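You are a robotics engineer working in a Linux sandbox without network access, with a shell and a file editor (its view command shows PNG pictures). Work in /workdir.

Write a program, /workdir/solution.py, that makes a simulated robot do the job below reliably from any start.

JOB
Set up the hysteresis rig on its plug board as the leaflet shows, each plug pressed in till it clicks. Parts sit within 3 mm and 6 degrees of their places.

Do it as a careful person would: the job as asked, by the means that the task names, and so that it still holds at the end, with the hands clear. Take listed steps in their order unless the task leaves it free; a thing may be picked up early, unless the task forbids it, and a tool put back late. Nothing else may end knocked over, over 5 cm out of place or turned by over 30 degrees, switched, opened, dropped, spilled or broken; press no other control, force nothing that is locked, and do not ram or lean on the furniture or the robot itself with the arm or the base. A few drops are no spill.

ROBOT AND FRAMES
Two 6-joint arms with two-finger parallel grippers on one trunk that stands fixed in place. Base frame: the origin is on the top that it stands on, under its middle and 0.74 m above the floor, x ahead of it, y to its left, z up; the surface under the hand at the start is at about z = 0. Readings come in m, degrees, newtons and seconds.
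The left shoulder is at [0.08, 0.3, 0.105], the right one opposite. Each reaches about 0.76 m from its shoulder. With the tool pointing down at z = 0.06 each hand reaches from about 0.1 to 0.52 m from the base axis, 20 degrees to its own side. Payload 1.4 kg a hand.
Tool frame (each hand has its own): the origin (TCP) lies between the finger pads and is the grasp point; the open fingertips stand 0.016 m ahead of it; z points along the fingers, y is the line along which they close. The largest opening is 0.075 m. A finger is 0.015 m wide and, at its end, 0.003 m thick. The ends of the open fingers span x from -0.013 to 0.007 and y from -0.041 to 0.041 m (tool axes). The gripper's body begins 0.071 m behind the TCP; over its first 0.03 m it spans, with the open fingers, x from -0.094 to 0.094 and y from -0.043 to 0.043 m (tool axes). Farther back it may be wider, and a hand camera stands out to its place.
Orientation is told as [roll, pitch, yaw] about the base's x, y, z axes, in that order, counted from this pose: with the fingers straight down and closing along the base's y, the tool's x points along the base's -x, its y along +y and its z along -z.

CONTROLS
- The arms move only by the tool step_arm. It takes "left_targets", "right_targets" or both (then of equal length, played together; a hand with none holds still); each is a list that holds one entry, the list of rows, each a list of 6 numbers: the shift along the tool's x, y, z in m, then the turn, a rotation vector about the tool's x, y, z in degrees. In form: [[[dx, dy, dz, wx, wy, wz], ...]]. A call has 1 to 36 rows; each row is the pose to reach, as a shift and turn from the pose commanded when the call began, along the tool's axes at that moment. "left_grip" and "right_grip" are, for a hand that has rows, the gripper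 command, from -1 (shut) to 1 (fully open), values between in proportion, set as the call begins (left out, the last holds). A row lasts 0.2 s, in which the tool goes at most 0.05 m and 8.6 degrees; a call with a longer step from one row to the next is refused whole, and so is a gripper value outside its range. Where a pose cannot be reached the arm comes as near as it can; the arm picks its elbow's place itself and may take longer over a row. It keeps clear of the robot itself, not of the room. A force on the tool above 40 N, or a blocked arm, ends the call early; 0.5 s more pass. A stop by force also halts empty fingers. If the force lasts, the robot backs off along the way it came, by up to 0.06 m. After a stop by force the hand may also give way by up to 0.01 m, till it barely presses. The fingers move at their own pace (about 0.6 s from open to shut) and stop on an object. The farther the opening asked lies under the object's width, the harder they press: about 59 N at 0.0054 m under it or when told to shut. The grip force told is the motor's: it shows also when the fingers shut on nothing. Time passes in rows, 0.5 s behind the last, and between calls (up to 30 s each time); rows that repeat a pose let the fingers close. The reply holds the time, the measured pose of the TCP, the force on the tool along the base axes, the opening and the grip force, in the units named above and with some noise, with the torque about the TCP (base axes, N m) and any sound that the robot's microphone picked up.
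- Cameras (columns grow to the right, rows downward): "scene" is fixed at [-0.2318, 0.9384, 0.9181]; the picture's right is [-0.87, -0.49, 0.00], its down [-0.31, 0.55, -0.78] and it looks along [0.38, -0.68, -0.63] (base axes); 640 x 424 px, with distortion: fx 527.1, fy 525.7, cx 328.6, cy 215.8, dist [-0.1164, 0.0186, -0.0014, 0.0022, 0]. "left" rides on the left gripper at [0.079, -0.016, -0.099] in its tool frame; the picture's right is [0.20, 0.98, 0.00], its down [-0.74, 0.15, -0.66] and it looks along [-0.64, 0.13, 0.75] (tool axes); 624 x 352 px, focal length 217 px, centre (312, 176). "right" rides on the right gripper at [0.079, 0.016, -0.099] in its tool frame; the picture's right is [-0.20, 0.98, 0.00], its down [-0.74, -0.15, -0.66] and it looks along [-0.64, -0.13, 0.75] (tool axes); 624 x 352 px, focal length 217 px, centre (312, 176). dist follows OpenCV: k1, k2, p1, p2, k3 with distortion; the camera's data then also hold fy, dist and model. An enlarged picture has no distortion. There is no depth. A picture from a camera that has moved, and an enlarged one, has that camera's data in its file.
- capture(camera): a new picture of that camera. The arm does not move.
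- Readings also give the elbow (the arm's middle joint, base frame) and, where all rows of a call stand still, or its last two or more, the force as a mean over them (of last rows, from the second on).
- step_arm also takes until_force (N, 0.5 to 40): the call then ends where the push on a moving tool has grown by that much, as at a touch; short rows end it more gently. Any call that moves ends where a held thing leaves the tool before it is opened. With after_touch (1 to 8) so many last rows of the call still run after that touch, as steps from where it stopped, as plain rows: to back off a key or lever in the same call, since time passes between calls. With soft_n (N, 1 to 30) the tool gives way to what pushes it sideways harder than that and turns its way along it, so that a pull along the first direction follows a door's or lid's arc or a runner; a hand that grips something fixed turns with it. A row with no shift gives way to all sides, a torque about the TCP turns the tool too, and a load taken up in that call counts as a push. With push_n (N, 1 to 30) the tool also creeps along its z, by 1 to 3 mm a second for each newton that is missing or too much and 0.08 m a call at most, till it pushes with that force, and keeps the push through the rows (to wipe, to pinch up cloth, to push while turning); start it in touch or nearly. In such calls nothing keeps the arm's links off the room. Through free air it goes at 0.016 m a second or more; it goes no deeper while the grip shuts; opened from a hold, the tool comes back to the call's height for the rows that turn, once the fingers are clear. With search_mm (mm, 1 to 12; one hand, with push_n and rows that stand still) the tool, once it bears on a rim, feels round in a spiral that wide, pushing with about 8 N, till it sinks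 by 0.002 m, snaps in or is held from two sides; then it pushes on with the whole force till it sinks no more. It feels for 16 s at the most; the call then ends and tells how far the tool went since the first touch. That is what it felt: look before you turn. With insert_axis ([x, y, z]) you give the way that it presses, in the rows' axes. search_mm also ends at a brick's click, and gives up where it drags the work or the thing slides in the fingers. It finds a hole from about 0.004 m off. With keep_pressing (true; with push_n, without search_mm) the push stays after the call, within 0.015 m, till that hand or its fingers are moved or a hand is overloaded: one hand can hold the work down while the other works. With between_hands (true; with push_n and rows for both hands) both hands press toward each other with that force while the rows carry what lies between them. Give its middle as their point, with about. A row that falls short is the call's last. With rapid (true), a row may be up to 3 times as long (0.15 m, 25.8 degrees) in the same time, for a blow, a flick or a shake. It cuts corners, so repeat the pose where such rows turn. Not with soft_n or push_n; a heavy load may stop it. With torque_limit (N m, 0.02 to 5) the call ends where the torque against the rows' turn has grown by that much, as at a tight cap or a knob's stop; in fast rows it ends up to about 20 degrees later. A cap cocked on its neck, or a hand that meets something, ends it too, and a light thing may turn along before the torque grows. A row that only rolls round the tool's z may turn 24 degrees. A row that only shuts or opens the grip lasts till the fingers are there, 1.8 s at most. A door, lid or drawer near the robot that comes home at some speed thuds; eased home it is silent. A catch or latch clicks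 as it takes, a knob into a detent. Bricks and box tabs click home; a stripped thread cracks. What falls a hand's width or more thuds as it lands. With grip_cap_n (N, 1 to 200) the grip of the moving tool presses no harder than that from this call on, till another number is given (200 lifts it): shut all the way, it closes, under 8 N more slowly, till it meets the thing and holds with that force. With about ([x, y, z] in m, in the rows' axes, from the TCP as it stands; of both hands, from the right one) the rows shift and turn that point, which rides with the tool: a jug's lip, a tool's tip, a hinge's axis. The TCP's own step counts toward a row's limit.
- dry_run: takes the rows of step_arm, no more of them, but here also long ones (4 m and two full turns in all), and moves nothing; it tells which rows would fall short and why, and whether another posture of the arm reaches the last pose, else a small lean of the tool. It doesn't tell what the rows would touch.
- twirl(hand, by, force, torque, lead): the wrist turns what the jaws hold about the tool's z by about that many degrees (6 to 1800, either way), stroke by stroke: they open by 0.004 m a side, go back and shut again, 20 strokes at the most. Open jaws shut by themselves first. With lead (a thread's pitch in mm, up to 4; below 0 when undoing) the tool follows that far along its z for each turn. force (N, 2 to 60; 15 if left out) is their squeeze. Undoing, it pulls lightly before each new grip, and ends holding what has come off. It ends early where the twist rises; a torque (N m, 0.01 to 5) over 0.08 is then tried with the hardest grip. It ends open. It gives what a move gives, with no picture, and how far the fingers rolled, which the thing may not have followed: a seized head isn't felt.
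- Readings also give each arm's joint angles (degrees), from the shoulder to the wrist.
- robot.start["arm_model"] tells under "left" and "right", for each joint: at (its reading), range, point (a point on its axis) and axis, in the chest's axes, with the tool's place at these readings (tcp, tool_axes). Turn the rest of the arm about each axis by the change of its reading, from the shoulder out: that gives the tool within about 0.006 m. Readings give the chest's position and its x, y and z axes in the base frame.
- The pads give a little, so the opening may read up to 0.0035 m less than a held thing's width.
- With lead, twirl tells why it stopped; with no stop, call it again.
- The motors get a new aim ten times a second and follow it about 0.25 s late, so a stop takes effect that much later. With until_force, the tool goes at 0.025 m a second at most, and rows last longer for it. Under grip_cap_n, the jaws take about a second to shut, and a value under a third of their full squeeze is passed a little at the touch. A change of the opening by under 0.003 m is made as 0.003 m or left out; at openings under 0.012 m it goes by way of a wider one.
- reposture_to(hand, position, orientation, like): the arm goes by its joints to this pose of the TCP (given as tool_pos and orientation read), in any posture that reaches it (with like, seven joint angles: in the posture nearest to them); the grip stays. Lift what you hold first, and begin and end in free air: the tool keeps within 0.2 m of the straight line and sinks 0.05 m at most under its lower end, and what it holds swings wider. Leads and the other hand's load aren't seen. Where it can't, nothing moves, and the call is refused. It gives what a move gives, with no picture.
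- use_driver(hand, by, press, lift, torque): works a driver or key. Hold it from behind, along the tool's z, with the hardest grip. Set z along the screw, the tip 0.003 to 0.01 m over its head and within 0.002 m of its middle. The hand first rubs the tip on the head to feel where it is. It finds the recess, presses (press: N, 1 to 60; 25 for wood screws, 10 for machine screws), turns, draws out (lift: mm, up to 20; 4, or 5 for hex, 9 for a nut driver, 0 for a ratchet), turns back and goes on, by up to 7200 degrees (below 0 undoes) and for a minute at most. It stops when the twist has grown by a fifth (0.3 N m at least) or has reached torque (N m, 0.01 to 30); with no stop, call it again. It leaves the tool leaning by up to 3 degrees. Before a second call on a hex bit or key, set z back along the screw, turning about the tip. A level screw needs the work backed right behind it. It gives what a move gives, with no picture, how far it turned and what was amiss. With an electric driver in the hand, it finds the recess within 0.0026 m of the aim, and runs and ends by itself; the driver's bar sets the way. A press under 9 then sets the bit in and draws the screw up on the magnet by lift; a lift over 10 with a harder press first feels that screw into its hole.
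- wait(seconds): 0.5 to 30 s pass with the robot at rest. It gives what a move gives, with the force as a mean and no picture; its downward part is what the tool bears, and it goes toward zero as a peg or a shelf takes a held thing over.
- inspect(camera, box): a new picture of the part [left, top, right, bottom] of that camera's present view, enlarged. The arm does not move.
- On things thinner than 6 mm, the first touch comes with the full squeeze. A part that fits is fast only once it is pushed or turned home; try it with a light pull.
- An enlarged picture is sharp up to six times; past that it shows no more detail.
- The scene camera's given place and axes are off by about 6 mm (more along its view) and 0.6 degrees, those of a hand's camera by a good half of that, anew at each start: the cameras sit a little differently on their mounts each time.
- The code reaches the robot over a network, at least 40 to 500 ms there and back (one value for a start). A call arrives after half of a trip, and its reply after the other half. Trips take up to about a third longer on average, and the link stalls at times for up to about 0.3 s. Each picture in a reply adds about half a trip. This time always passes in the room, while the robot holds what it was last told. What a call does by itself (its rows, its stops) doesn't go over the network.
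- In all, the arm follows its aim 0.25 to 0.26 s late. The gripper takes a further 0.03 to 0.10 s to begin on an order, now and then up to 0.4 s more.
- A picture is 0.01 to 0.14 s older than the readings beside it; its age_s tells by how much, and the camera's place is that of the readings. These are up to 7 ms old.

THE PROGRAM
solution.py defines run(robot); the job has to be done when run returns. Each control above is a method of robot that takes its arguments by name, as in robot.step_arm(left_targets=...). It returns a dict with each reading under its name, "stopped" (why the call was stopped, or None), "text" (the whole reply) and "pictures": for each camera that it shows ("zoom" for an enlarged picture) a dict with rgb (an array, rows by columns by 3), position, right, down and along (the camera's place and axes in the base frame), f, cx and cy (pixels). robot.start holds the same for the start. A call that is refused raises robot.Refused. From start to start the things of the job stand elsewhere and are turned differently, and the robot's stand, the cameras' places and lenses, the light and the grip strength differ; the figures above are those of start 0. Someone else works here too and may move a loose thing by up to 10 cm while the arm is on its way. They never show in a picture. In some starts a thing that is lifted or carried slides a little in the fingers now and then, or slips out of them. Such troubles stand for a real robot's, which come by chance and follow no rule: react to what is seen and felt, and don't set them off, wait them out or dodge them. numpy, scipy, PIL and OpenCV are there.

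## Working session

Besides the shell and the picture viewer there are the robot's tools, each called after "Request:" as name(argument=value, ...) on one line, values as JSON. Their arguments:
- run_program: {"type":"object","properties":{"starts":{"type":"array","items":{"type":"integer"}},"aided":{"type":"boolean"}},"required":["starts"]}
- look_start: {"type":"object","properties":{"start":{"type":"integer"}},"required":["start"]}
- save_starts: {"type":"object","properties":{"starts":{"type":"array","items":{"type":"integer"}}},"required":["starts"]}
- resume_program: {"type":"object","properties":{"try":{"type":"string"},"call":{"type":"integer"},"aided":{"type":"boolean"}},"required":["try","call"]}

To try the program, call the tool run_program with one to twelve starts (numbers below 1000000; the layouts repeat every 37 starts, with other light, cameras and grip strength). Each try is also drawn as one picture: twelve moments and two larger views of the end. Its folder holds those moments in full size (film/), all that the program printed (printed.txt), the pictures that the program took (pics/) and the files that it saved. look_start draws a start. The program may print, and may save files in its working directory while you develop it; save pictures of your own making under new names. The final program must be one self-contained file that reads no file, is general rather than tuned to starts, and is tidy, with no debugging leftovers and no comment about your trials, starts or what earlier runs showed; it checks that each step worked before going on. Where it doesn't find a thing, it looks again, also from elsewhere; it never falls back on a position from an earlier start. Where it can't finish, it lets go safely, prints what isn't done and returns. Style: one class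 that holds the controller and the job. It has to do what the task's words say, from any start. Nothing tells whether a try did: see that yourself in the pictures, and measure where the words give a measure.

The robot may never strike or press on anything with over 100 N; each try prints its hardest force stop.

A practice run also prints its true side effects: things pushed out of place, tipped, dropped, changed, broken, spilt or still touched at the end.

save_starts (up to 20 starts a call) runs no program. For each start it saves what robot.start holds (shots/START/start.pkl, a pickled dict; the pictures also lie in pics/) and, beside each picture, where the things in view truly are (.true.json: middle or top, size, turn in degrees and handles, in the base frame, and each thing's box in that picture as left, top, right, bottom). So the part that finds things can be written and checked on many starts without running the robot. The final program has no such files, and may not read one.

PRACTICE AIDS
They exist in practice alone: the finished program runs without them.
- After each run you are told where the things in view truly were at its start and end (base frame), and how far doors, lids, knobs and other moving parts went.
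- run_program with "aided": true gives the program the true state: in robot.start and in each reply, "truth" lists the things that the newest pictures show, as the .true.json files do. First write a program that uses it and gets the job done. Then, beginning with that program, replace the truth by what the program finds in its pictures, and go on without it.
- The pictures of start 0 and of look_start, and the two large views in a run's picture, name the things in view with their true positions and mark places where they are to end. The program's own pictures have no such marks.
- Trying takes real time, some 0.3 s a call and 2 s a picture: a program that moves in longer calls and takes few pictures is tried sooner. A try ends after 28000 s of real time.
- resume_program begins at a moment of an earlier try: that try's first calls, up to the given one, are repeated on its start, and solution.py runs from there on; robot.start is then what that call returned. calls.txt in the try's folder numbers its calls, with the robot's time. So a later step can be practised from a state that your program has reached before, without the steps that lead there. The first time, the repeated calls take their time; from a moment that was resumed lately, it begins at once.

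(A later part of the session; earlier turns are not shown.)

```bash
cd /workdir && cat dev/dbg.py | head -120; awk '$1>=558 && $1<=604' runs/035_start4/trace.txt | cut -c1-220
```

```text
import pickle, time, traceback, zlib, base64
np.set_printoptions(suppress=True, linewidth=200, precision=1)
def dd(A, B): return np.r_[(B[:3,3]-A[:3,3])*1000, Rotation.from_matrix(B[:3,:3]@A[:3,:3].T).as_rotvec()/DEG]
def fmt(v):
    if isinstance(v, np.ndarray) and v.shape == (4, 4): return f"{(v[:3,3]*1000).round().astype(int)} z{v[:3,2]} x{v[:3,0]}"
    if isinstance(v, (float, np.floating)): return f"{v:.3g}"
    if isinstance(v, list): return str(np.array(v))
    return str(v)
class Counted:
    def __init__(self, robot): self.r, self.start, self.Refused, self.n = robot, robot.start, robot.Refused, 0
    def __getattr__(self, name):
        def call(**kw):
            reply = getattr(self.r, name)(**kw); self.n += 1; return reply
        return call
RESUME = None
class Debug(HysteresisRig):
    def __init__(self, robot):
        self.out = open('trace.txt', 'w'); self.views = []; self.states = []; robot = Counted(robot)
        if RESUME:
            vars(self).update(pickle.loads(zlib.decompress(base64.b85decode(RESUME)))); self.robot = robot; robot.n = self.calls; self.resumed = True; self.snapshot('resume')
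        else: HysteresisRig.__init__(self, robot); self.steps = self.steps[FIRST_STEP:]
    def save(self, tag):
        self.calls = self.robot.n
        d = {k: v for k, v in vars(self).items() if k not in ('robot', 'out', 'views', 'states')}; d['reply'] = {k: v for k, v in self.reply.items() if k not in ('pictures', 'truth')}
        d['lens'] = {h: {**l, 'rgb': np.zeros(l['rgb'].shape, 'u1')} for h, l in self.lens.items()}
        open(f'snap_{self.calls}.z', 'wb').write(zlib.compress(pickle.dumps(d), 1)); print(f"{self.reply['time']:.0f} SNAP {self.calls} {tag}", file=self.out)
    def transfer(self, goals): self.save('transfer'); return HysteresisRig.transfer(self, goals)
    def insert(self, place, *a): self.place = place; self.save('insert'); return HysteresisRig.insert(self, place, *a)
    def survey(self):
        if vars(self).pop('resumed', False): return
        self.save('survey'); return HysteresisRig.survey(self)
    def recover(self):
        if 'resumed' not in vars(self): HysteresisRig.recover(self)
    def trace(self, *tags, **values):
        print(f"{self.reply['time']:.0f}", *tags, *(f"{k}={fmt(v)}" for k, v in values.items()), file=self.out, flush=True)
        if tags[0] in ('pick', 'place', 'TROUBLE'): self.snapshot(tags[0])
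        if tags[0] == 'TROUBLE' and (STOP_AT and sum(s['tag'] == 'TROUBLE' for s in self.states) >= STOP_AT): raise KeyboardInterrupt
    def snapshot(self, tag):
        self.states.append(dict(tag=tag, time=self.reply['time'], views=len(self.views), errors=self.errors, slabs=dict(self.slabs), mounts=self.mounts, cast=self.cast, joints=dict(self.joints), width=dict(self.width),
            parts=[dict(kind=p.kind, pose=p.pose, on=p.on, merit=p.merit, goal=next((i for i, g in enumerate(self.goals()) if g.part is p), None), held=bool(self.held and self.held.part is p)) for p in self.parts],
            held=self.held and {k: v for k, v in vars(self.held).items() if k != 'part'}, cloth=cv2.imencode('.png', (self.cloth*1000).astype('u1'))[1], shunned=list(self.shunned)))
    def trace_move(self, hand, rows, touching, options):
        r = self.reply; extra = ' | '.join(l for l in r['text'].split('\n') if l and not l.startswith(('left_', 'right_', 'chest', 'time', 'left joints', 'right joints')))
        self.trace('  move', hand[0], rows, 'T'*touching, dd(self.aim[hand], self.read[hand]), 'F', np.array(r[hand+'_force']), f"w{self.width[hand]*1000:.1f}", r['stopped'] or '', extra[:200])
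    def trace_view(self, view):
        view.index = len(self.views)
        if not view.whole and len(self.slabs): self.trace('  pict', view.index, view.hand[0], dd(self.aim[view.hand], self.read[view.hand]))
        self.views.append(dict(hand=view.hand, joints=view.joints, f=view.f, centre=view.centre, pose=view.pose, whole=view.whole, width=self.width[view.hand], tool=self.tool(view.hand), fits=[], time=self.reply['time'], state=len(self.states)))
    def trace_fit(self, view, kind, pose, found, obstacles, tag=''):
        self.views[view.index]['fits'].append(dict(kind=kind, before=pose, pose=found.pose, score=found.score, tag=tag, obstacles=[s.corners.astype('f4') for s in obstacles]))
        m = shift(*SHAPES[kind].middle) if kind in NAMES else inverse(pose) @ shift(*self.tool(view.hand)[:2, 3], pose[2, 3])
        self.trace(' fit', view.index, tag, kind, f"{found.score:.2f} n{found.count:.0f} c{found.share:.2f}", dd(pose @ m, found.pose @ m))
    def trace_parts(self):
        self.trace('parts', *(f"{p.kind}{'^'*bool(p.on)}:{p.merit:.2f}{(middle_of(p)*1000).round().astype(int)}" for p in self.parts)); self.snapshot('parts')
STOP_AT = 4
FIRST_STEP = 0
def run(robot):
    rig = Debug(robot)
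    try: globals().get('experiment', Debug.work)(rig)
    except KeyboardInterrupt: print('stopped for debugging')
    except Exception: traceback.print_exc(limit=-4); print(traceback.format_exc(), file=rig.out)
    finally:
        rig.snapshot('end'); rig.out.close(); pickle.dump(dict(views=rig.views, states=rig.states), open('log.pkl', 'wb'))
        print('done', sum(bool(g.home) for g in rig.goals()), 'cpu', round(time.process_time()))
558   move l 5  [-0.5 -0.  -3.3 -0.   0.   0.1] F [-0.3  0.  -1.7] w50.0  
558 placed white on=board goal=True clicked=True miss=[ 0.  0.  0.  0.  0. -0.]
558 SNAP 384 transfer
558 pick yellow hand=right cost=9.49 tool=[ 180 -277   21] z[-0.4 -0.1 -0.9] x[-0.9 -0.3  0.4] width=0.036 gap=0.007 on=None
565   move l 19  [ 1.9 -0.1  0.2  0.2 -0.4 -0.7] F [2.6 0.3 1.5] w18.9  
568   move r 12  [-1.  -0.4  0.7  0.1  0.2 -0.6] F [-1.2 -0.8  1.2] w50.0  
568   pict 171 r [-0.3 -0.2  0.1  0.1  0.2 -0.4]
568  fit 171  yellow 0.83 n54 c1.00 [ 1.7 -0.1  0.5  0.   0.   0.3]
569   move r 3  [ 0.   0.3  0.4  0.3  0.3 -0.1] F [-0.5 -0.5  1.6] w50.0  
569   pict 172 r [ 0.3  0.3  0.2  0.2  0.2 -0.1]
569  fit 172  yellow 0.83 n54 c1.00 [ 0.2  0.   0.4  0.   0.1 -0. ]
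570   move r 2  [-0.2  0.4  0.3  0.3  0.4 -0.1] F [-0.5 -1.2  1.7] w50.0  
572   move r 4 T [ 0.5  0.7 -0.   0.4 -0.1 -0.1] F [-0.1 -0.3  0.7] w50.0  
572   pict 173 r [ 0.9  0.7 -0.2  0.4 -0.1 -0.2]
572  fit 173  yellow 0.86 n54 c1.00 [ 0.6 -0.2 -0.1  0.   0.1 -0.1]
574   move r 1 T [ 0.1  1.  -0.4  0.2 -0.1  0.1] F [-1.7 -0.9  1.3] w35.1  
575   move r 4  [ 0.9  0.8 -2.6  0.2 -0.4 -0. ] F [ 1.5 -0.3 -1.4] w35.1  
575   pict 174 r [ 1.1  0.5 -2.1  0.2 -0.2 -0.1]
575  fit 174 held(0.05) yellow 0.68 n38 c1.00 [ 0.3 -0.1  0.2 -0.1  0.   0.2]
575 place yellow cost=7.17 on=None goal=False pose=[345 -78  35] z[-0.6  0.8  0. ] x[ 0. -0.  1.] tool=[339 -71  47] z[-0.2  0.3 -0.9] x[-0.6  0.7  0.4]
579   move r 14  [-1.2 -2.2 -0.1 -0.6 -0.4  0.5] F [-3.9 -1.2 -1.3] w35.1  
579   pict 175 r [-0.7 -1.4 -0.4 -0.4 -0.2  0.3]
579  fit 175 held(-0.08) yellow 0.64 n38 c1.00 [-0.1 -0.1  0.2 -0.1 -0.1  0. ]
581   move r 4  [-0.4 -1.3  0.8 -0.2 -0.2  0. ] F [ 0.2 -0.2  0.3] w35.1  
582   move r 3 T [ 0.6 -0.6  2.1 -0.2 -0.4  0. ] F [0.3 0.2 1.6] w35.1  
583   move r 2 T [ 0.3  0.2  0.  -0.2 -0.3  0. ] F [-3.5 -1.3  1. ] w35.1  
584   move r 1 T [ 0.6  0.1 -0.2 -0.2 -0.3  0. ] F [-3.5 -1.6 -0.4] w50.2  
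586   move r 5  [ 1.2  2.  -1.2 -0.1  0.  -0.3] F [-1.9  0.2 -1. ] w50.2  
586 SNAP 402 transfer
586 pick yellow hand=left cost=5.24 tool=[329 -58  43] z[ 0.5 -0.6 -0.6] x[-0.4  0.5 -0.8] width=0.036 gap=0.0045 on=None
594   move r 14  [ 1.5  0.5 -0.1  0.3 -0.3 -0. ] F [ 1.5 -1.2  1.6] w19.1  
599   move l 20  [-0.9  0.8  0.1 -0.1  0.1  0.2] F [-0.3  0.3  2. ] w44.9  
599   pict 176 l [-0.7  0.3  0.2 -0.1  0.2  0. ]
599  fit 176  yellow 0.51 n10 c0.57 [-2.1  3.2 -1.2  0.  -0.1 -1. ]
600   move l 3  [ 2.9 -2.2  4.8 -0.9 -1.1  0.5] F [-1.8  2.   0.8] w45.1  
600   pict 177 l [ 2.2 -1.6  3.7 -0.6 -0.7  0.2]
600  fit 177  yellow 0.51 n5 c0.50 [ 0.2  1.3 -0.5 -0.  -0.  -0.6]
602   move l 2  [ 2.5 -2.3  3.8 -0.6 -0.9  0.5] F [-1.3  0.1  3.3] w45.1  
603   move l 4 T [ 2.1 -1.   2.9 -0.5 -1.1  0.1] F [-1.4  2.5  1.4] w45.1  
603 TROUBLE the fingers do not get round the yellow resistor plug
```

```bash
cd /workdir && cat dev/shw.py; awk '$1>=712 && $1<=736' runs/035_start4/trace.txt | cut -c1-220; echo; awk '$1>=810 && $1<=845' runs/035_start4/trace.txt | cut -c1-220
```

```text
exec(open('/workdir/dev/rl.py').read())
# shw.py RUN:k ... overlays from several runs
Ls={};ims=[]
for a in sys.argv[1:]:
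    r,ks=a.split(':');L=Ls.setdefault(r,None) or loadrun(r);Ls[r]=L
    for k in ks.split(','):
        im=overlay(getview(L,int(k)),1.25 if len(sys.argv)>1 else 2);cv2.putText(im,r[-7:]+':'+k,(5,20),0,.7,(0,0,255),2);ims.append(im)
mont(ims,2,'f')
712   move r 3 T [ 0.  -0.5  1.9  0.2 -0.2  0.1] F [3.6 2.1 5.2] w35.1  
713   move r 2 T [-0.3 -0.1  0.3  0.2 -0.2  0.1] F [2.  0.8 3.1] w35.1  
714   move r 1 T [-0.4 -0.3  0.   0.2 -0.1  0.1] F [1.5 0.2 1.3] w50.0  
716   move r 5  [ 0.8  0.4 -1.3  0.2 -0.2  0.1] F [-2.1 -1.  -2. ] w50.0  
716 SNAP 501 transfer
716 pick yellow hand=left cost=5.24 tool=[334 -81  43] z[ 0.8 -0.1 -0.6] x[-0.6  0.1 -0.8] width=0.036 gap=0.0045 on=None
724   move r 15  [-0.  -0.6  1.  -0.3 -0.1  0.3] F [ 1.3 -2.1  1.7] w18.9  
729   move l 21  [-1.9  1.8 -0.1  0.2  0.  -0.3] F [ 0.4 -1.9  0.2] w44.9  
729   pict 237 l [-1.1  1.2 -0.2  0.1  0.1 -0.3]
729  fit 237  yellow 0.68 n16 c0.57 [-1.3 -1.4 -1.   0.  -0.1  0.5]
730   move l 3  [-1.   2.2  0.2  0.3  0.   0.2] F [-0.5  1.6  0.6] w44.9  
730   pict 238 l [-0.9  1.3  0.3  0.1  0.  -0. ]
730  fit 238  yellow 0.58 n16 c0.50 [ 0.6  0.2 -0.2 -0.1 -0.  -1. ]
732   move l 2  [-0.7 -0.3  0.8 -0.1 -0.4  0.4] F [-1.4 -0.3  1.5] w44.9  
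733   move l 4 T [-0.5 -0.4  0.8 -0.  -0.1 -0.1] F [-0.9  2.6 -0.2] w44.9  
733   pict 239 l [-0.8 -0.5  1.  -0.1 -0.  -0.2]
733  fit 239  yellow 0.54 n16 c0.00 [ 0.1  0.1 -0.5 -0.  -0.  -0.1]
733 TROUBLE the yellow resistor plug is not where it was
735   move l 5  [-0.5 -1.5 -2.6  0.2  0.6 -0.9] F [ 0.8  0.9 -2.3] w44.9  
735 SNAP 510 survey

810   move r 13  [ 1.9  1.   2.4  0.2  0.  -0.3] F [-0.6  0.2 -0.2] w18.9  
810   pict 291 r [ 1.4  0.9  1.8  0.2 -0.  -0.3]
810   pict 292 r [ 1.4  0.9  1.8  0.2 -0.  -0.3]
810 check link share=0.88 count=242
810 check link share=0.938 count=321
810 check link share=0.913 count=310
810 check link share=0.966 count=323
810 check link share=0.95 count=319
810 check white share=0.962 count=238
810 parts link^:0.47[409 132  40] link^:0.85[409 -52  40] link^:0.75[317 100  40] link^:0.84[317  40  40] link^:0.66[317 -20  40] white^:0.54[409 180  40] green^:0.94[ 338 -197   33] core:0.78[450 336  42] yoke:0.64[255 
810 SNAP 584 transfer
810 pick yellow hand=left cost=7.24 tool=[334 -83  43] z[ 0.8 -0.1 -0.6] x[-0.6  0.1 -0.8] width=0.036 gap=0.0045 on=None
830   move r 11  [ 1.8 -0.2  0.6  0.3 -0.4  0.1] F [ 2.3 -0.1  3. ] w18.9  
835   move l 21  [-3.1  1.5 -1.9  0.5  0.3 -0.4] F [-0.2  4.   0.8] w44.9  
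835   pict 294 l [-2.5  0.8 -0.9  0.3  0.3 -0.3]
835  fit 294  yellow 0.75 n20 c0.64 [-0.4  0.2 -0.5  0.  -0.   0.4]
837   move l 3  [-0.4  1.   0.1  0.  -0.1  0.4] F [-0.3  0.2 -0.9] w44.9  
837   pict 295 l [-0.1  0.4  0.1 -0.1 -0.1  0.1]
837  fit 295  yellow 0.56 n20 c0.29 [ 0.8  0.4  0.1 -0.  -0.  -0.3]
838   move l 2  [-0.4  0.3  1.6  0.1 -0.3  0.4] F [-0.7  2.   0.4] w44.9  
840   move l 4 T [-0.  -0.1  0.8 -0.3 -0.2  0. ] F [-0.6 -0.2  2. ] w44.9  
840   pict 296 l [ 0.1 -0.5  0.6 -0.3 -0.2 -0.1]
840  fit 296  yellow 0.53 n16 c0.00 [-0.  -0.1 -0.4 -0.  -0.   0. ]
840 TROUBLE the yellow resistor plug is not where it was
```

```bash
cd /workdir && export OMP_NUM_THREADS=1 && python dev/shw.py 035_start4:176,177,237,239,294,296
```

```text
(no output)
```

View /workdir/viz/f.png

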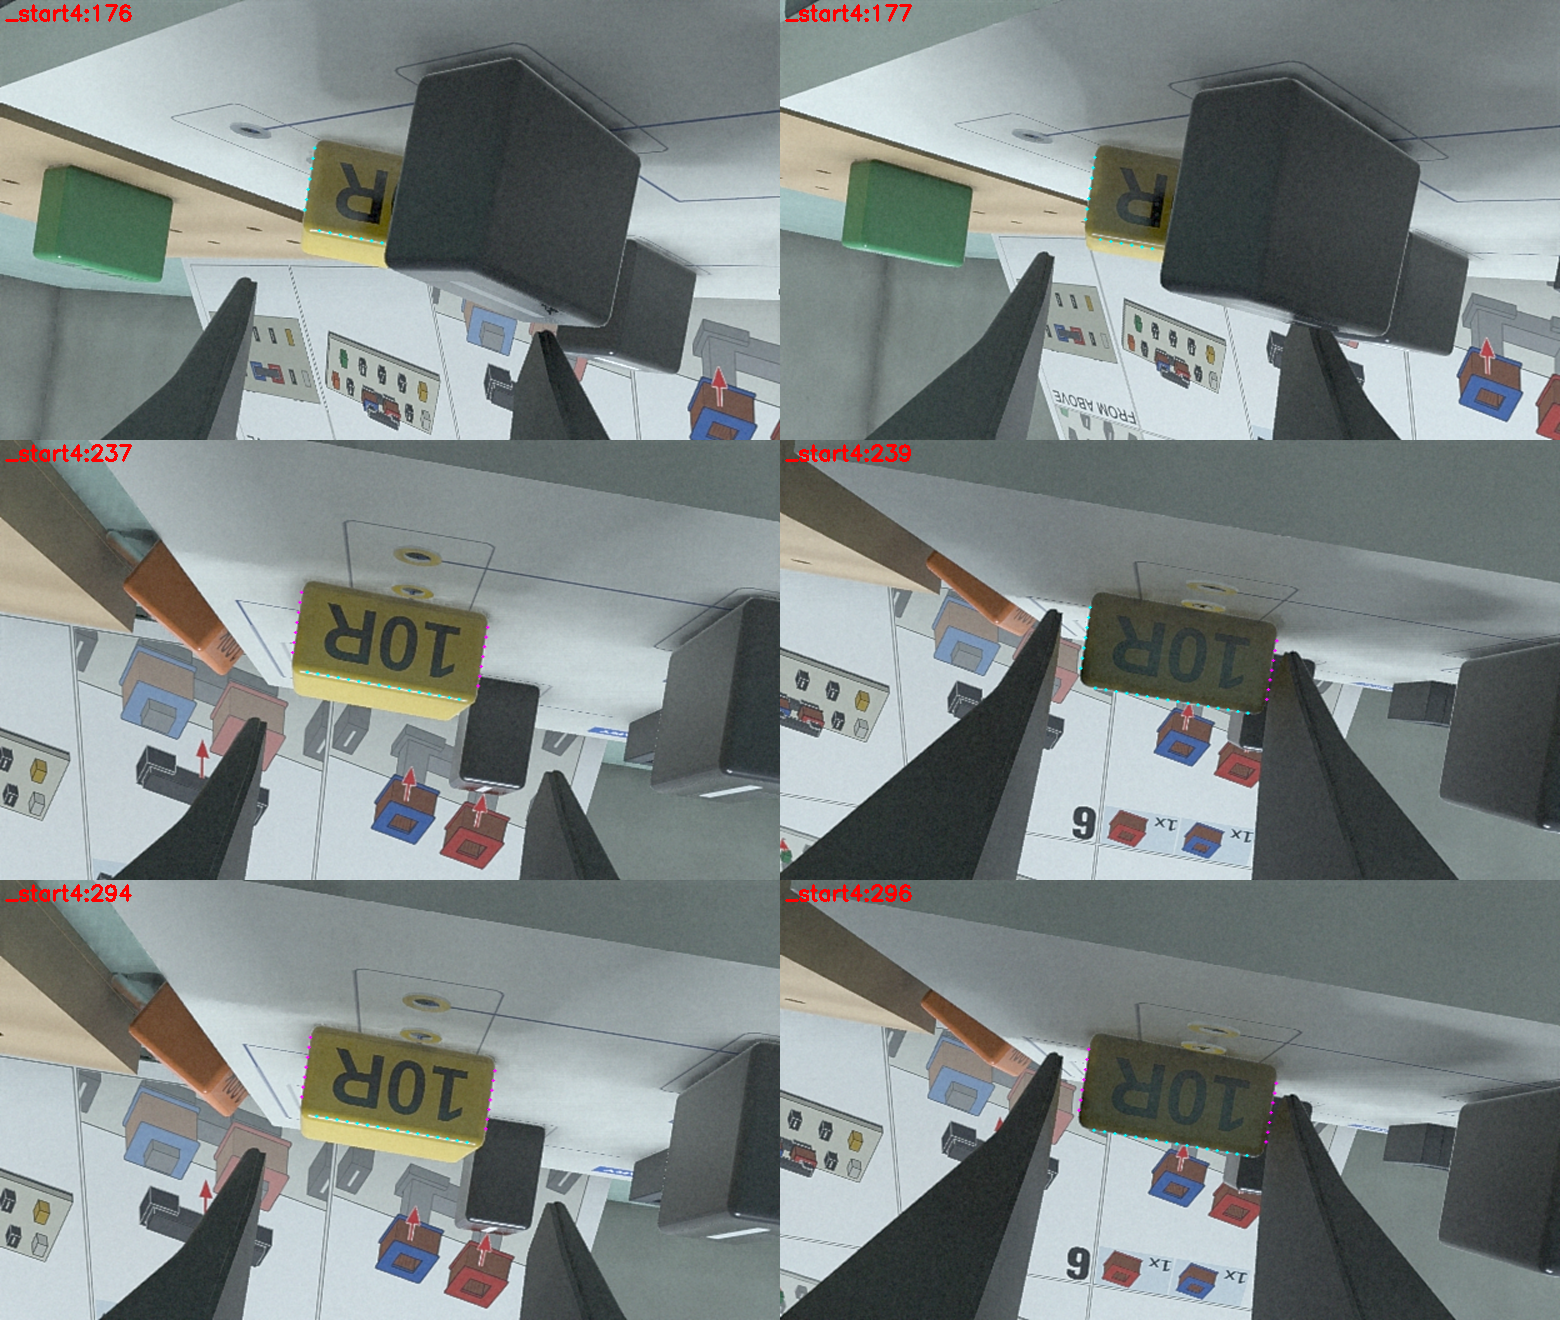

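```bash
cd /workdir && cat src/c_vision.py
```

```text
# ---------------------------------------------------------------- pictures and colours

TONE_LOW, TONE_STEP, TONE_COUNT = np.array([-1, -1.2, 0]), np.array([0.02, 0.04, 0.04]), (115, 75, 32)


def label_table():
    tones = TONE_LOW + TONE_STEP * (np.moveaxis(np.indices(TONE_COUNT), 0, -1) + 0.5)
    distances = [np.min([(((tones - tone) / (0.06, 0.09, 0.14)) ** 2).sum(-1) for tone in own], 0) for own in PALETTE.values()]
    return np.argmin(distances, 0).astype(np.uint8)


LABEL_TABLE = label_table()


def labelled(rgb, cast, gain=1.0):
    colours = cv2.GaussianBlur(rgb.astype(np.float32), (0, 0), 1.0) / cast.astype(np.float32)
    colours *= 0.8 / max(np.percentile(colours[::4, ::4].max(2), 88), 120)
    red, green, blue = np.moveaxis(np.log(colours + 0.04), 2, 0)
    tones = red - green, (red + green) / 2 - blue, gain * colours.max(2)
    return LABEL_TABLE[tuple(np.clip((tone - low) / step, 0, count - 1).astype(int)
                             for tone, low, step, count in zip(tones, TONE_LOW, TONE_STEP, TONE_COUNT))]


def colour_cast(views):
    """The camera's cast, from the commonest greenish colour where the table is."""
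    spots = np.mgrid[0.1:0.5:0.01, -0.5:0.5:0.01, 0:1].reshape(3, -1).T
    colours = []
    for view in views:
        pixels, depth = project(view, carry(inverse(view.pose), spots))
        colours.append(sample(view.blurred, pixels[None])[0, in_picture(view, pixels) & (depth > 0.1)])
    colours = np.concatenate(colours) + 1.0
    ratios = (colours / colours[:, 1:2])[colours[:, 1] > 100]
    ratios = ratios[(abs(ratios - TABLE_COLOUR) < 0.13).all(1)]
    trials = ratios[::len(ratios) // 200 + 1]
    near = abs(ratios - trials[:, None]).max(2) < 0.02
    return ratios[near[near.sum(1).argmax()]].mean(0) / TABLE_COLOUR


def paint(view, solids, margin):
    """Marks the pixels that these solids cover as unseen."""
    mask = np.zeros_like(view.labels)
    for solid in solids:
        pixels, depth = project(view, carry(inverse(view.pose), solid.corners))
        if depth.min() > 0.02:
            cv2.fillConvexPoly(mask, cv2.convexHull(pixels.round().astype(np.int32)), 1)
    size = 2 * round(margin * view.f / 0.12) + 1
    view.labels[cv2.dilate(mask, np.ones((size, size), np.uint8)) > 0] = LABEL["unseen"]


def lit_for(view, shape):
    """The view as it is labelled for this shape: a white thing may lie in the hand's shadow."""
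    return Record(**{**vars(view), "labels": view.pale}) if shape.colours[0] == LABEL["white"] else view


def labels_at(view, pixels):
    height, width = view.labels.shape
    column, row = np.moveaxis(np.clip(pixels, -1, 9999).round().astype(int), -1, 0)
    inside = (column >= 0) & (column < width) & (row >= 0) & (row < height)
    return np.where(inside, view.labels[row % height, column % width], LABEL["unseen"])


# ---------------------------------------------------------------- fitting shapes to pictures

GRAZING = 0.22  # A face seen flatter than this mirrors what lies behind it, so that its far edge does not show.
SWELLING = 0.15 * MM


def project(view, points):
    """Pixels and depths of points given in the camera's frame."""
    depth = np.maximum(points[..., 2], 1e-3)
    return points[..., :2] / depth[..., None] * view.f + view.centre, depth


def sample(image, pixels):
    flat = pixels.reshape(-1, pixels.shape[-2], 2).astype(np.float32)
    values = cv2.remap(image, flat, None, cv2.INTER_LINEAR, borderMode=cv2.BORDER_REPLICATE)
    return values.reshape(pixels.shape[:-1] + image.shape[2:])


def in_picture(view, pixels, border=3):
    return (pixels > border).all(-1) & (pixels < np.array(view.image.shape[1::-1]) - 1 - border).all(-1)


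def features(view, shape, pose, obstacles):
    """The edges and marks of a shape that this view shows: points, directions, outward normals (shape's frame), kinds."""
    relative = inverse(view.pose) @ pose
    eye = inverse(relative)[:3, 3]
    point, along, a, b, radius = np.split(shape.edges, (3, 6, 9, 12), axis=1)
    sight = unit(eye - point)
    face_a, face_b = (sight * a).sum(1), (sight * b).sum(1)
    outline = face_a * face_b < 0
    normal = unit(np.cross(along, sight))
    normal *= np.sign((normal * (a + b)).sum(1, keepdims=True))
    crease = unit(a * np.where(face_a < GRAZING, 4, 1)[:, None] + b * np.where(face_b < GRAZING, 4, 1)[:, None])
    point = point + radius * np.where(outline[:, None], normal, crease)
    keep = np.maximum(face_a, face_b) > GRAZING
    marks = shape.marks[unit(eye - shape.marks[:, :3])[:, 2] > 0.3]
    found = Record(point=np.r_[point[keep], marks[:, :3]], along=np.r_[along[keep], marks[:, 3:6]],
                   normal=np.r_[normal[keep], np.cross(marks[:, 3:6], (0, 0, 1))],
                   kind=np.r_[np.where(outline, OUTLINE, CREASE)[keep], marks[:, 6]],
                   colour=np.r_[shape.colours[keep], np.full(len(marks), shape.colours[0])])
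    pixels, depth = project(view, carry(relative, found.point))
    keep = in_picture(view, pixels) & (depth > 0.03)
    beside = found.point + found.normal * 0.3 * MM * (found.kind == OUTLINE)[:, None]
    keep[keep] = ~hidden(eye, beside[keep], shape.solids, -0.1 * MM, 3 * MM * (radius.max() > 0))
    keep[keep] = ~hidden(view.pose[:3, 3], carry(pose, found.point[keep]), obstacles, 0.7 * MM, 4 * MM)
    return Record(**{name: values[keep] for name, values in vars(found).items()})


def match(view, found, relative, reach):
    """Looks for each feature within reach of where it should be: where it is, across which direction, and how clearly."""
    pixels, depth = project(view, carry(relative, found.point))
    tangent = unit(project(view, carry(relative, found.point + found.along * 0.1 * MM))[0] - pixels)
    across = tangent[:, ::-1] * (1, -1)
    outward = project(view, carry(relative, found.point + found.normal * 0.1 * MM))[0] - pixels
    across *= np.where((across * outward).sum(1) < 0, -1, 1)[:, None]
    span = max(2.0, reach * view.f / np.median(depth))
    step = max(0.6, span / 12)
    count = int(np.ceil(span / step))
    offsets = np.arange(-count - 4, count + 5) * step
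    line = pixels[:, None] + offsets[:, None] * across[:, None]
    image = view.image if step < 1.5 else view.blurred
    profile = sum(sample(image, line + k * max(step, 1) * tangent[:, None]) / 765 for k in (-1, 0, 1))
    grey = profile.mean(2)
    level = 2 * grey.mean(1, keepdims=True) + 0.25
    slope = (profile[:, 4:-2] - profile[:, 2:-4]) / level[..., None]
    kind = found.kind[:, None]
    response = np.where(kind == DARK_LINE, (np.minimum(grey[:, :-6], grey[:, 6:]) * 0.5 + (grey[:, :-6] + grey[:, 6:]) / 4
                                            - grey[:, 3:-3]) / level,
                        np.where(kind == DARK_INSIDE, slope.mean(2), np.sqrt((slope ** 2).mean(2))))
    strength = response[:, 1:-1] * ((response[:, 1:-1] >= response[:, :-2]) & (response[:, 1:-1] > response[:, 2:]))
    strength = np.maximum(strength, 0)
    alike = labels_at(view, line) == found.colour[:, None]
    plain = (found.kind != OUTLINE)[:, None] | (found.colour == LABEL["metal"])[:, None]
    inside, outside = alike[:, :-8] | plain, alike[:, 8:] & ~plain
    preference = np.where(inside, np.where(outside, 0.4, 1), 0.15)
    best = (np.sqrt(strength * preference) * np.exp(-0.5 * (offsets[4:-4] / span) ** 2)).argmax(1)
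    rows = np.arange(len(best))
    low, peak, high = (response[rows, best + k] for k in range(3))
    offset = offsets[4:-4][best] + step * np.clip((high - low) / (2 * (2 * peak - low - high) + 1e-9), -0.5, 0.5)
    pixels = pixels + offset[:, None] * across
    around = (labels_at(view, pixels + 30 * outward) == found.colour) & (labels_at(view, pixels - 80 * outward) == found.colour)
    fitting = np.where(found.kind >= DARK_INSIDE, 0.1 + 0.9 * around, 0.4 + 0.6 * inside[rows, best])
    clear = np.clip((strength[rows, best] - 0.008) / 0.03, 0, 1) * in_picture(view, pixels, 1) * fitting
    return Record(point=found.point, pixel=pixels, across=across, clear=clear, edge=found.kind <= CREASE,
                  weight=np.where((found.kind == CREASE) | (found.colour == LABEL["metal"]), 0.4, 1.0))


def normal_equations(view, matches, relative, tolerance):
    """Information, gradient and share of agreeing matches for a small motion of the shape in its own frame."""
    camera = carry(relative, matches.point)
    pixels, depth = project(view, camera)
    scale = depth / view.f
    error = ((matches.pixel - pixels) * matches.across).sum(1) * scale
    push = np.c_[matches.across, -(matches.across * camera[:, :2]).sum(1) / depth] @ relative[:3, :3]
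    jacobian = np.c_[push, np.cross(matches.point, push)]
    noise = np.hypot(0.15 * MM, 0.3 * scale)
    agree = matches.clear * np.maximum(0, 1 - (error / np.maximum(tolerance, 4 * noise)) ** 2) ** 2
    weight = agree * matches.weight / noise ** 2 * min(1, 40 / len(error))
    # Light and blur move all of a shape's edges in or out alike, so its size tells little about its distance.
    common = weight * matches.edge / np.sqrt(weight @ matches.edge + SWELLING ** -2)
    weighted = jacobian.T * weight - np.outer(common @ jacobian, common)
    return weighted @ jacobian, weighted @ error, agree @ matches.weight, matches.weight.sum()


def fit(views, shape, pose, prior, reaches, obstacles=(), slack=None, anchor=None):
    """Moves a shape until its edges lie on those of the pictures.

    prior is the information about the anchor pose (the first pose if none is given), reaches are the search ranges
    of the rounds in millimetres, and slack is the information about each view's own pose.
    """
    anchor = pose if anchor is None else anchor
    information, agreeing, total, seen_from = np.zeros((6, 6)), 0, 0, None
    tracks = [Record(view=view, back=inverse(view.pose), play=np.zeros(6)) for view in views]
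    for reach in reaches:
        if seen_from is None or apart(seen_from, pose)[0] > 2 * MM or apart(seen_from, pose)[1] > 3:
            seen_from = pose
            for track in tracks:
                track.found = features(track.view, shape, pose, list(obstacles) + track.view.obstacles)
            showing = [track for track in tracks if len(track.found.point) > 5]
        for track in showing:
            track.matches = match(track.view, track.found, track.back @ pose @ pose_of(track.play), reach * MM)
        for tolerance in (1.4, 0.7):
            information, gradient, agreeing, total = np.zeros((6, 6)), np.zeros(6), 0, 0
            for track in showing:
                h, g, good, count = normal_equations(track.view, track.matches, track.back @ pose @ pose_of(track.play),
                                                     tolerance * reach * MM)
                if slack is not None:
                    track.h, track.g = h, g + h @ track.play
                    h, g = loosened(h, slack), track.g - h @ np.linalg.solve(h + slack, track.g)
                information, gradient, agreeing, total = information + h, gradient + g, agreeing + good, total + count
            step = np.linalg.solve(information + prior, gradient + prior @ twist_of(inverse(pose) @ anchor))
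            pose = pose @ pose_of(step)
            for track in showing if slack is not None else ():
                track.play = np.linalg.solve(track.h + slack, track.g - track.h @ step)
    return Record(pose=pose, information=information, count=total, score=agreeing / (total + 5))


def adjoint(pose):
    """Takes a small motion from the pose's own frame to the frame that it is given in."""
    rotation = pose[:3, :3]
    return np.block([[rotation, np.cross(pose[:3, 3], rotation.T).T], [np.zeros((3, 3)), rotation]])


def colour_share(views, shape, pose, obstacles):
    """How much of the shape's visible surface has the shape's colour, and on how many points that rests."""
    points, own, count = carry(pose, shape.inner), 0, 0
    for view in views:
        labels = labels_at(view, project(view, carry(inverse(view.pose), points))[0])
        seen = (labels != LABEL["unseen"]) & ~hidden(view.pose[:3, 3], points, obstacles)
        seen &= ~hidden(view.pose[:3, 3], points, placed(shape.solids, pose), short=6 * MM)
        own, count = own + (labels[seen] == shape.colours[0]).sum(), count + seen.sum()
    return own / max(count, 1), count


def refit(view, shape, pose, frame, millimetres, degrees, obstacles, rng):
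    """The best fit in one view near a pose that is known to so much along and about the frame's axes."""
    view, local = lit_for(view, shape), inverse(frame) @ pose
    information = stiffness(millimetres, degrees)
    prior = adjoint(local).T @ information @ adjoint(local)
    reach = np.clip(1.5 * np.max(millimetres), 2, 6)

    def merit(trial):
        """The fewer edges show, the likelier they are to fit somewhere else by chance."""
        step = twist_of(inverse(pose) @ trial.pose)
        return trial.score - (0.002 + 0.5 / (trials[0].count + 10)) * step @ prior @ step

    trials = [fit([view], shape, pose, prior, (reach, 0.6 * reach, 1.5, 1), obstacles)]
    while len(trials) < (6 if max(map(merit, trials)) > 0.6 else 30):
        start = frame @ pose_of(rng.normal(0, 1.1, 6) * np.diag(information) ** -0.5) @ local
        trials.append(fit([view], shape, start, prior, (min(reach, 3), 2, 1.5, 1), obstacles, anchor=pose))
    found = max(trials, key=merit)
    found.share = colour_share([view], shape, found.pose, obstacles)[0]
    found.merit = merit(found) + 0.3 * found.share
    return found
```

```bash
cd /workdir && awk '$1>=393 && $1<=466' runs/035_start5/trace.txt | grep -v "pict" | cut -c1-200 | head -60; echo; awk '$1>=333 && $1<=362' runs/035_start7/trace.txt | grep -v "pict" | cut -c1-200 | tail -14;  awk '$1>=632 && $1<=650' runs/035_start7/trace.txt | grep -v "pict" | cut -c1-200 | tail -14;  awk '$1>=760 && $1<=786' runs/035_start7/trace.txt | grep -v "pict" | cut -c1-200
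```

```text
393   move r 5  [ 0.5 -0.8 -1.3 -0.1  0.2 -0.3] F [-0.3  0.6 -1.8] w50.0  
393 placed link on=board goal=True clicked=True miss=[-0.  0.  0.  0.  0. -0.]
393 SNAP 238 transfer
393 pick white hand=right cost=12.4 tool=[ 352 -338   45] z[ 0.  -0.6 -0.8] x[-0.  -0.8  0.6] width=0.036 gap=0.0045 on=block
413   move r 31  [ 0.   1.3 -0.6  0.5 -0.3 -0.3] F [0.7 0.3 0.8] w44.9  
413  fit 99  block 0.63 n111 c1.00 [-1.2  1.9  1.4  0.1 -0.1  0.4]
413  fit 99  white 0.87 n36 c1.00 [ 0.7  0.1  0.1 -0.   0.3  0.4]
414   move r 3  [-0.6  1.3 -1.2  0.4  0.  -0.3] F [2.3 1.8 0.6] w44.9  
414  fit 100  block 0.64 n113 c1.00 [-0.2 -0.6  1.3  0.1 -0.2 -0.1]
414  fit 100  white 0.87 n36 c1.00 [ 0.  -0.1 -0.   0.   0.  -0. ]
416   move r 2  [-0.7  1.  -0.4  0.2  0.1  0.1] F [2.2 2.9 0. ] w44.9  
417   move r 4 T [ 0.5  1.7  0.   0.4 -0.2  0.1] F [-0.1 -0.1  1.2] w44.9  
417  fit 101  block 0.68 n113 c1.00 [-0.3 -0.4  0.4  0.2 -0.5  0. ]
417  fit 101  white 0.86 n46 c1.00 [ 0.7 -0.  -0.1 -0.   0.3 -0.2]
418   move r 1 T [ 0.7  1.2 -0.4  0.   0.   0. ] F [2.2 0.9 0.7] w35.3  
420   move r 4  [ 0.8  1.2 -1.7  0.1 -0.1 -0. ] F [-0.1  1.5 -1.9] w35.3  
420  fit 102 held(-0.06) white 0.72 n39 c1.00 [ 0.2  0.5  0.  -0.  -0.  -0.2]
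420 place white cost=9.27 on=None goal=False pose=[ 396 -118   35] z[-1.  0.  0.] x[ 0. -0.  1.] tool=[ 370 -118   45] z[ 0.8 -0.  -0.6] x[-0.6  0.  -0.8]
425   move r 20  [-0.5 -3.  -0.9 -0.7  0.3  0.1] F [1.9 2.1 0.7] w35.3  
425  fit 103 held(-0.26) white 0.67 n31 c0.56 [-0.  -0.1  0.1  0.1  0.  -0. ]
427   move r 4  [-0.3 -0.9  1.  -0.5  0.1  0.1] F [ 0.1 -0.7  1.4] w35.3  
428   move r 3 T [-0.2 -0.9  1.6 -0.2 -0.1  0.1] F [-0.3 -0.6  3. ] w35.1  
429   move r 2 T [ 0.  -1.   0.1 -0.2 -0.1  0.1] F [-1.2 -1.6  0.7] w35.1  
430   move r 1 T [ 0.2  0.1  0.6  0.1 -0.1  0.2] F [-1.4 -0.8 -0.9] w50.3  
432   move r 5  [-0.8  0.1  0.4  0.3  0.   0.6] F [ 2.8  1.7 -0.5] w50.3  
432 SNAP 255 transfer
432 pick white hand=left cost=5.95 tool=[ 370 -118   42] z[ 0.9 -0.  -0.5] x[-0.5  0.  -0.9] width=0.036 gap=0.0045 on=None
439   move r 14  [ 0.4 -1.6 -1.8  0.2 -0.1 -0.3] F [-1.3  1.7 -2. ] w19.2  
444   move l 22  [ 0.1 -0.7  0.2  0.1  0.3 -0.2] F [-1.1  6.1  0.5] w45.1  
444  fit 104  white 0.74 n20 c1.00 [-1.3 -0.8  0.4 -0.1  0.   1.1]
445   move l 3  [ 0.4 -1.1  1.9 -0.1 -0.2  0.1] F [-1.7  4.2 -0.6] w45.1  
445  fit 105  white 0.67 n30 c1.00 [ 1.4  0.8  0.9  0.1  0.1 -0.5]
447   move l 2  [ 0.3  0.4 -0.1 -0.  -0.2  0.4] F [ 0.1 -4.1 -0.2] w45.1  
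448   move l 4 T [ 0.4  1.5  1.9  0.2 -0.4  0.1] F [-1.9  4.4  0.3] w45.1  
448  fit 106  white 0.40 n36 c0.43 [-4.9 -0.2  1.  -0.   0.   0.3]
450   move l 1 T [ 0.3 -0.3  2.4  0.1 -0.3  0.2] F [-0.1  1.9  0.9] w35.1  
451   move l 4  [-0.3 -0.  -2.   0.3 -0.2  0.2] F [ 0.3  0.4 -2. ] w35.1  
451  fit 107 held(0.12) white 0.41 n31 c0.56 [ 0.1  0.   0.2 -0.2 -0.1 -0.1]
451 TROUBLE no way to bring the fuse plug
466   move l 1 T [-0.1 -0.1 -0.2  0.1 -0.2  0.1] F [-0.3 -0.4 -0.7] w35.1  
466 SNAP 267 survey

350   move r 4  [ 0.2  1.1 -1.4 -0.1 -0.   0.2] F [ 0.5  0.7 -1.8] w35.2  
350  fit 90 held(-0.04) link 0.65 n46 c1.00 [ 0.  -0.1  0.1  0.1  0.3 -0.1]
350 place link cost=4.61 on=block goal=False pose=[ 411 -252   20] z[0. 0. 1.] x[-0. -1.  0.] tool=[ 411 -261   46] z[ 0.   0.7 -0.7] x[0.  0.7 0.7]
350 SNAP 207 insert
356   move r 23  [-1.6 -0.  -0.2 -0.2 -0.1  0.2] F [-2.6  2.1 -0.2] w35.2  
356  fit 91 held(-0.04) link 0.65 n45 c0.56 [ 0.   0.   0.1  0.2  0.  -0.2]
356  fit 91  block 0.44 n68 c1.00 [ 0.  -3.2 -0.3  0.1 -0.1 -0.2]
359   move r 5  [-1.6 -0.3  1.4 -0.2 -0.2  0.4] F [0.5 0.5 0.4] w35.2  
359  fit 92 held(-0.09) link 0.66 n46 c0.56 [ 0.1  0.   0.1  0.1  0.  -0.2]
359  fit 92  block 0.39 n68 c1.00 [ 0.4 -1.9 -0.1 -0.2  0.  -0.2]
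359 TROUBLE the block is not where it was
360   move r 1 T [-1.1 -0.2  0.8 -0.1 -0.2  0.3] F [ 0.3 -0.5  0.1] w35.2  
362   move r 3  [-0.1 -0.4 -3.1 -0.3 -0.1 -0. ] F [ 0.  -0.6 -2. ] w35.2  
362 SNAP 213 survey
632   move r 5  [-0.5  1.1 -2.1 -0.1  0.1  0.2] F [-0.2 -1.6 -1. ] w50.0  
632 SNAP 385 transfer
632 pick white hand=left cost=5.95 tool=[323 -53  42] z[ 0.9  0.1 -0.5] x[-0.5 -0.  -0.9] width=0.036 gap=0.0045 on=None
639   move r 16  [-1.2 -1.1 -0.4 -0.2  0.1 -0.2] F [ 2.  -1.6  2.3] w19.2  
644   move l 19  [-0.7 -0.4 -0.2  0.4  0.6 -0.5] F [0.  3.6 0.3] w45.2  
644  fit 174  white 0.77 n20 c1.00 [ 0.1 -2.   1.  -0.2  0.   1.6]
646   move l 3  [-1.4  0.2  0.6  0.2  0.2 -0.1] F [-0.5  1.9  1.3] w45.2  
646  fit 175  white 0.69 n42 c1.00 [ 0.2  0.2  0.5 -0.2 -0.  -1.8]
648   move l 2  [-0.8  0.5 -0.2  0.1 -0.3  0.1] F [-0.3 -3.2  0. ] w45.2  
649   move l 4 T [-0.6  1.  -0.1 -0.2 -0.6  0.2] F [-0.3  0.6  0.9] w45.2  
649  fit 176  white 0.60 n26 c0.00 [-0.9 -0.5  0.1 -0.1  0.  -0.9]
649 TROUBLE the fuse plug is not where it was
767   move r 12  [-2.8  0.8  1.5  0.5  0.1  0.6] F [-3.9 -1.4 -0.6] w45.2  
767  fit 231  yellow 0.66 n76 c0.73 [ 0.7  1.   0.5  0.3 -0.   0.2]
769   move r 3  [-1.5  1.3  1.7  0.2 -0.   0.4] F [ 1.2 -0.9  1.3] w45.2  
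769  fit 232  yellow 0.72 n75 c0.73 [-0.1  0.4  0.3  0.5  0.  -0.1]
770   move r 2  [-1.3  0.5  0.7 -0.   0.   0.5] F [-2.8 -1.1  0.3] w45.2  
772   move r 4 T [-0.7  0.1  0.4  0.1 -0.1  0.4] F [-0.1 -0.8  0.9] w45.2  
772  fit 233  yellow 0.80 n64 c0.73 [ 0.2 -0.2  0.1  0.4  0.  -0.2]
774   move r 1 T [-0.9  0.2  0.   0.1 -0.1  0.1] F [ 2.3 -0.8  2. ] w35.2  
775   move r 4  [ 1.6  0.9 -2.6  0.1 -0.1  0.1] F [ 0.2  0.1 -3. ] w35.2  
775  fit 234 held(0.04) yellow 0.68 n56 c0.85 [-0.2 -0.1  0.3  1.1 -0.1 -0.3]
775 place yellow cost=8.16 on=None goal=False pose=[337 -84  35] z[-0.9  0.4  0. ] x[ 0. -0.  1.] tool=[324 -78  45] z[-0.1  0.  -1. ] x[-0.9  0.4  0.1]
780   move r 13  [ 1.  -0.   0.6 -0.  -0.2 -0.7] F [-0.1 -0.2  0.9] w35.2  
780  fit 235 held(0.04) yellow 0.58 n63 c0.77 [-0.1 -0.   0.1  0.2  0.5 -0.2]
782   move r 4  [-2.   0.2 10.2  1.   0.4 -0.2] F [ 4.2 -1.5 20.1] w35.2  
783   move r 4 T [-4.4 -0.5 11.8  0.9  1.5 -0.2] F [ 2.9 -5.9 28.2] w35.2  
783 TROUBLE something is in the way of the yellow resistor plug
784   move r 1 T [-4.6 -0.3 11.8  1.   1.5 -0.2] F [ 3.7 -6.1 29.2] w35.2  
786   move r 4  [ 0.1  0.5 -3.8 -0.2  0.1  0.3] F [-2.8 -1.4 -1. ] w35.2  
786 SNAP 484 survey
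```

```bash
cd /workdir && export OMP_NUM_THREADS=1 && python dev/shw.py 035_start7:91,92,176,235 035_start5:106,107
```

```text
(no output)
```

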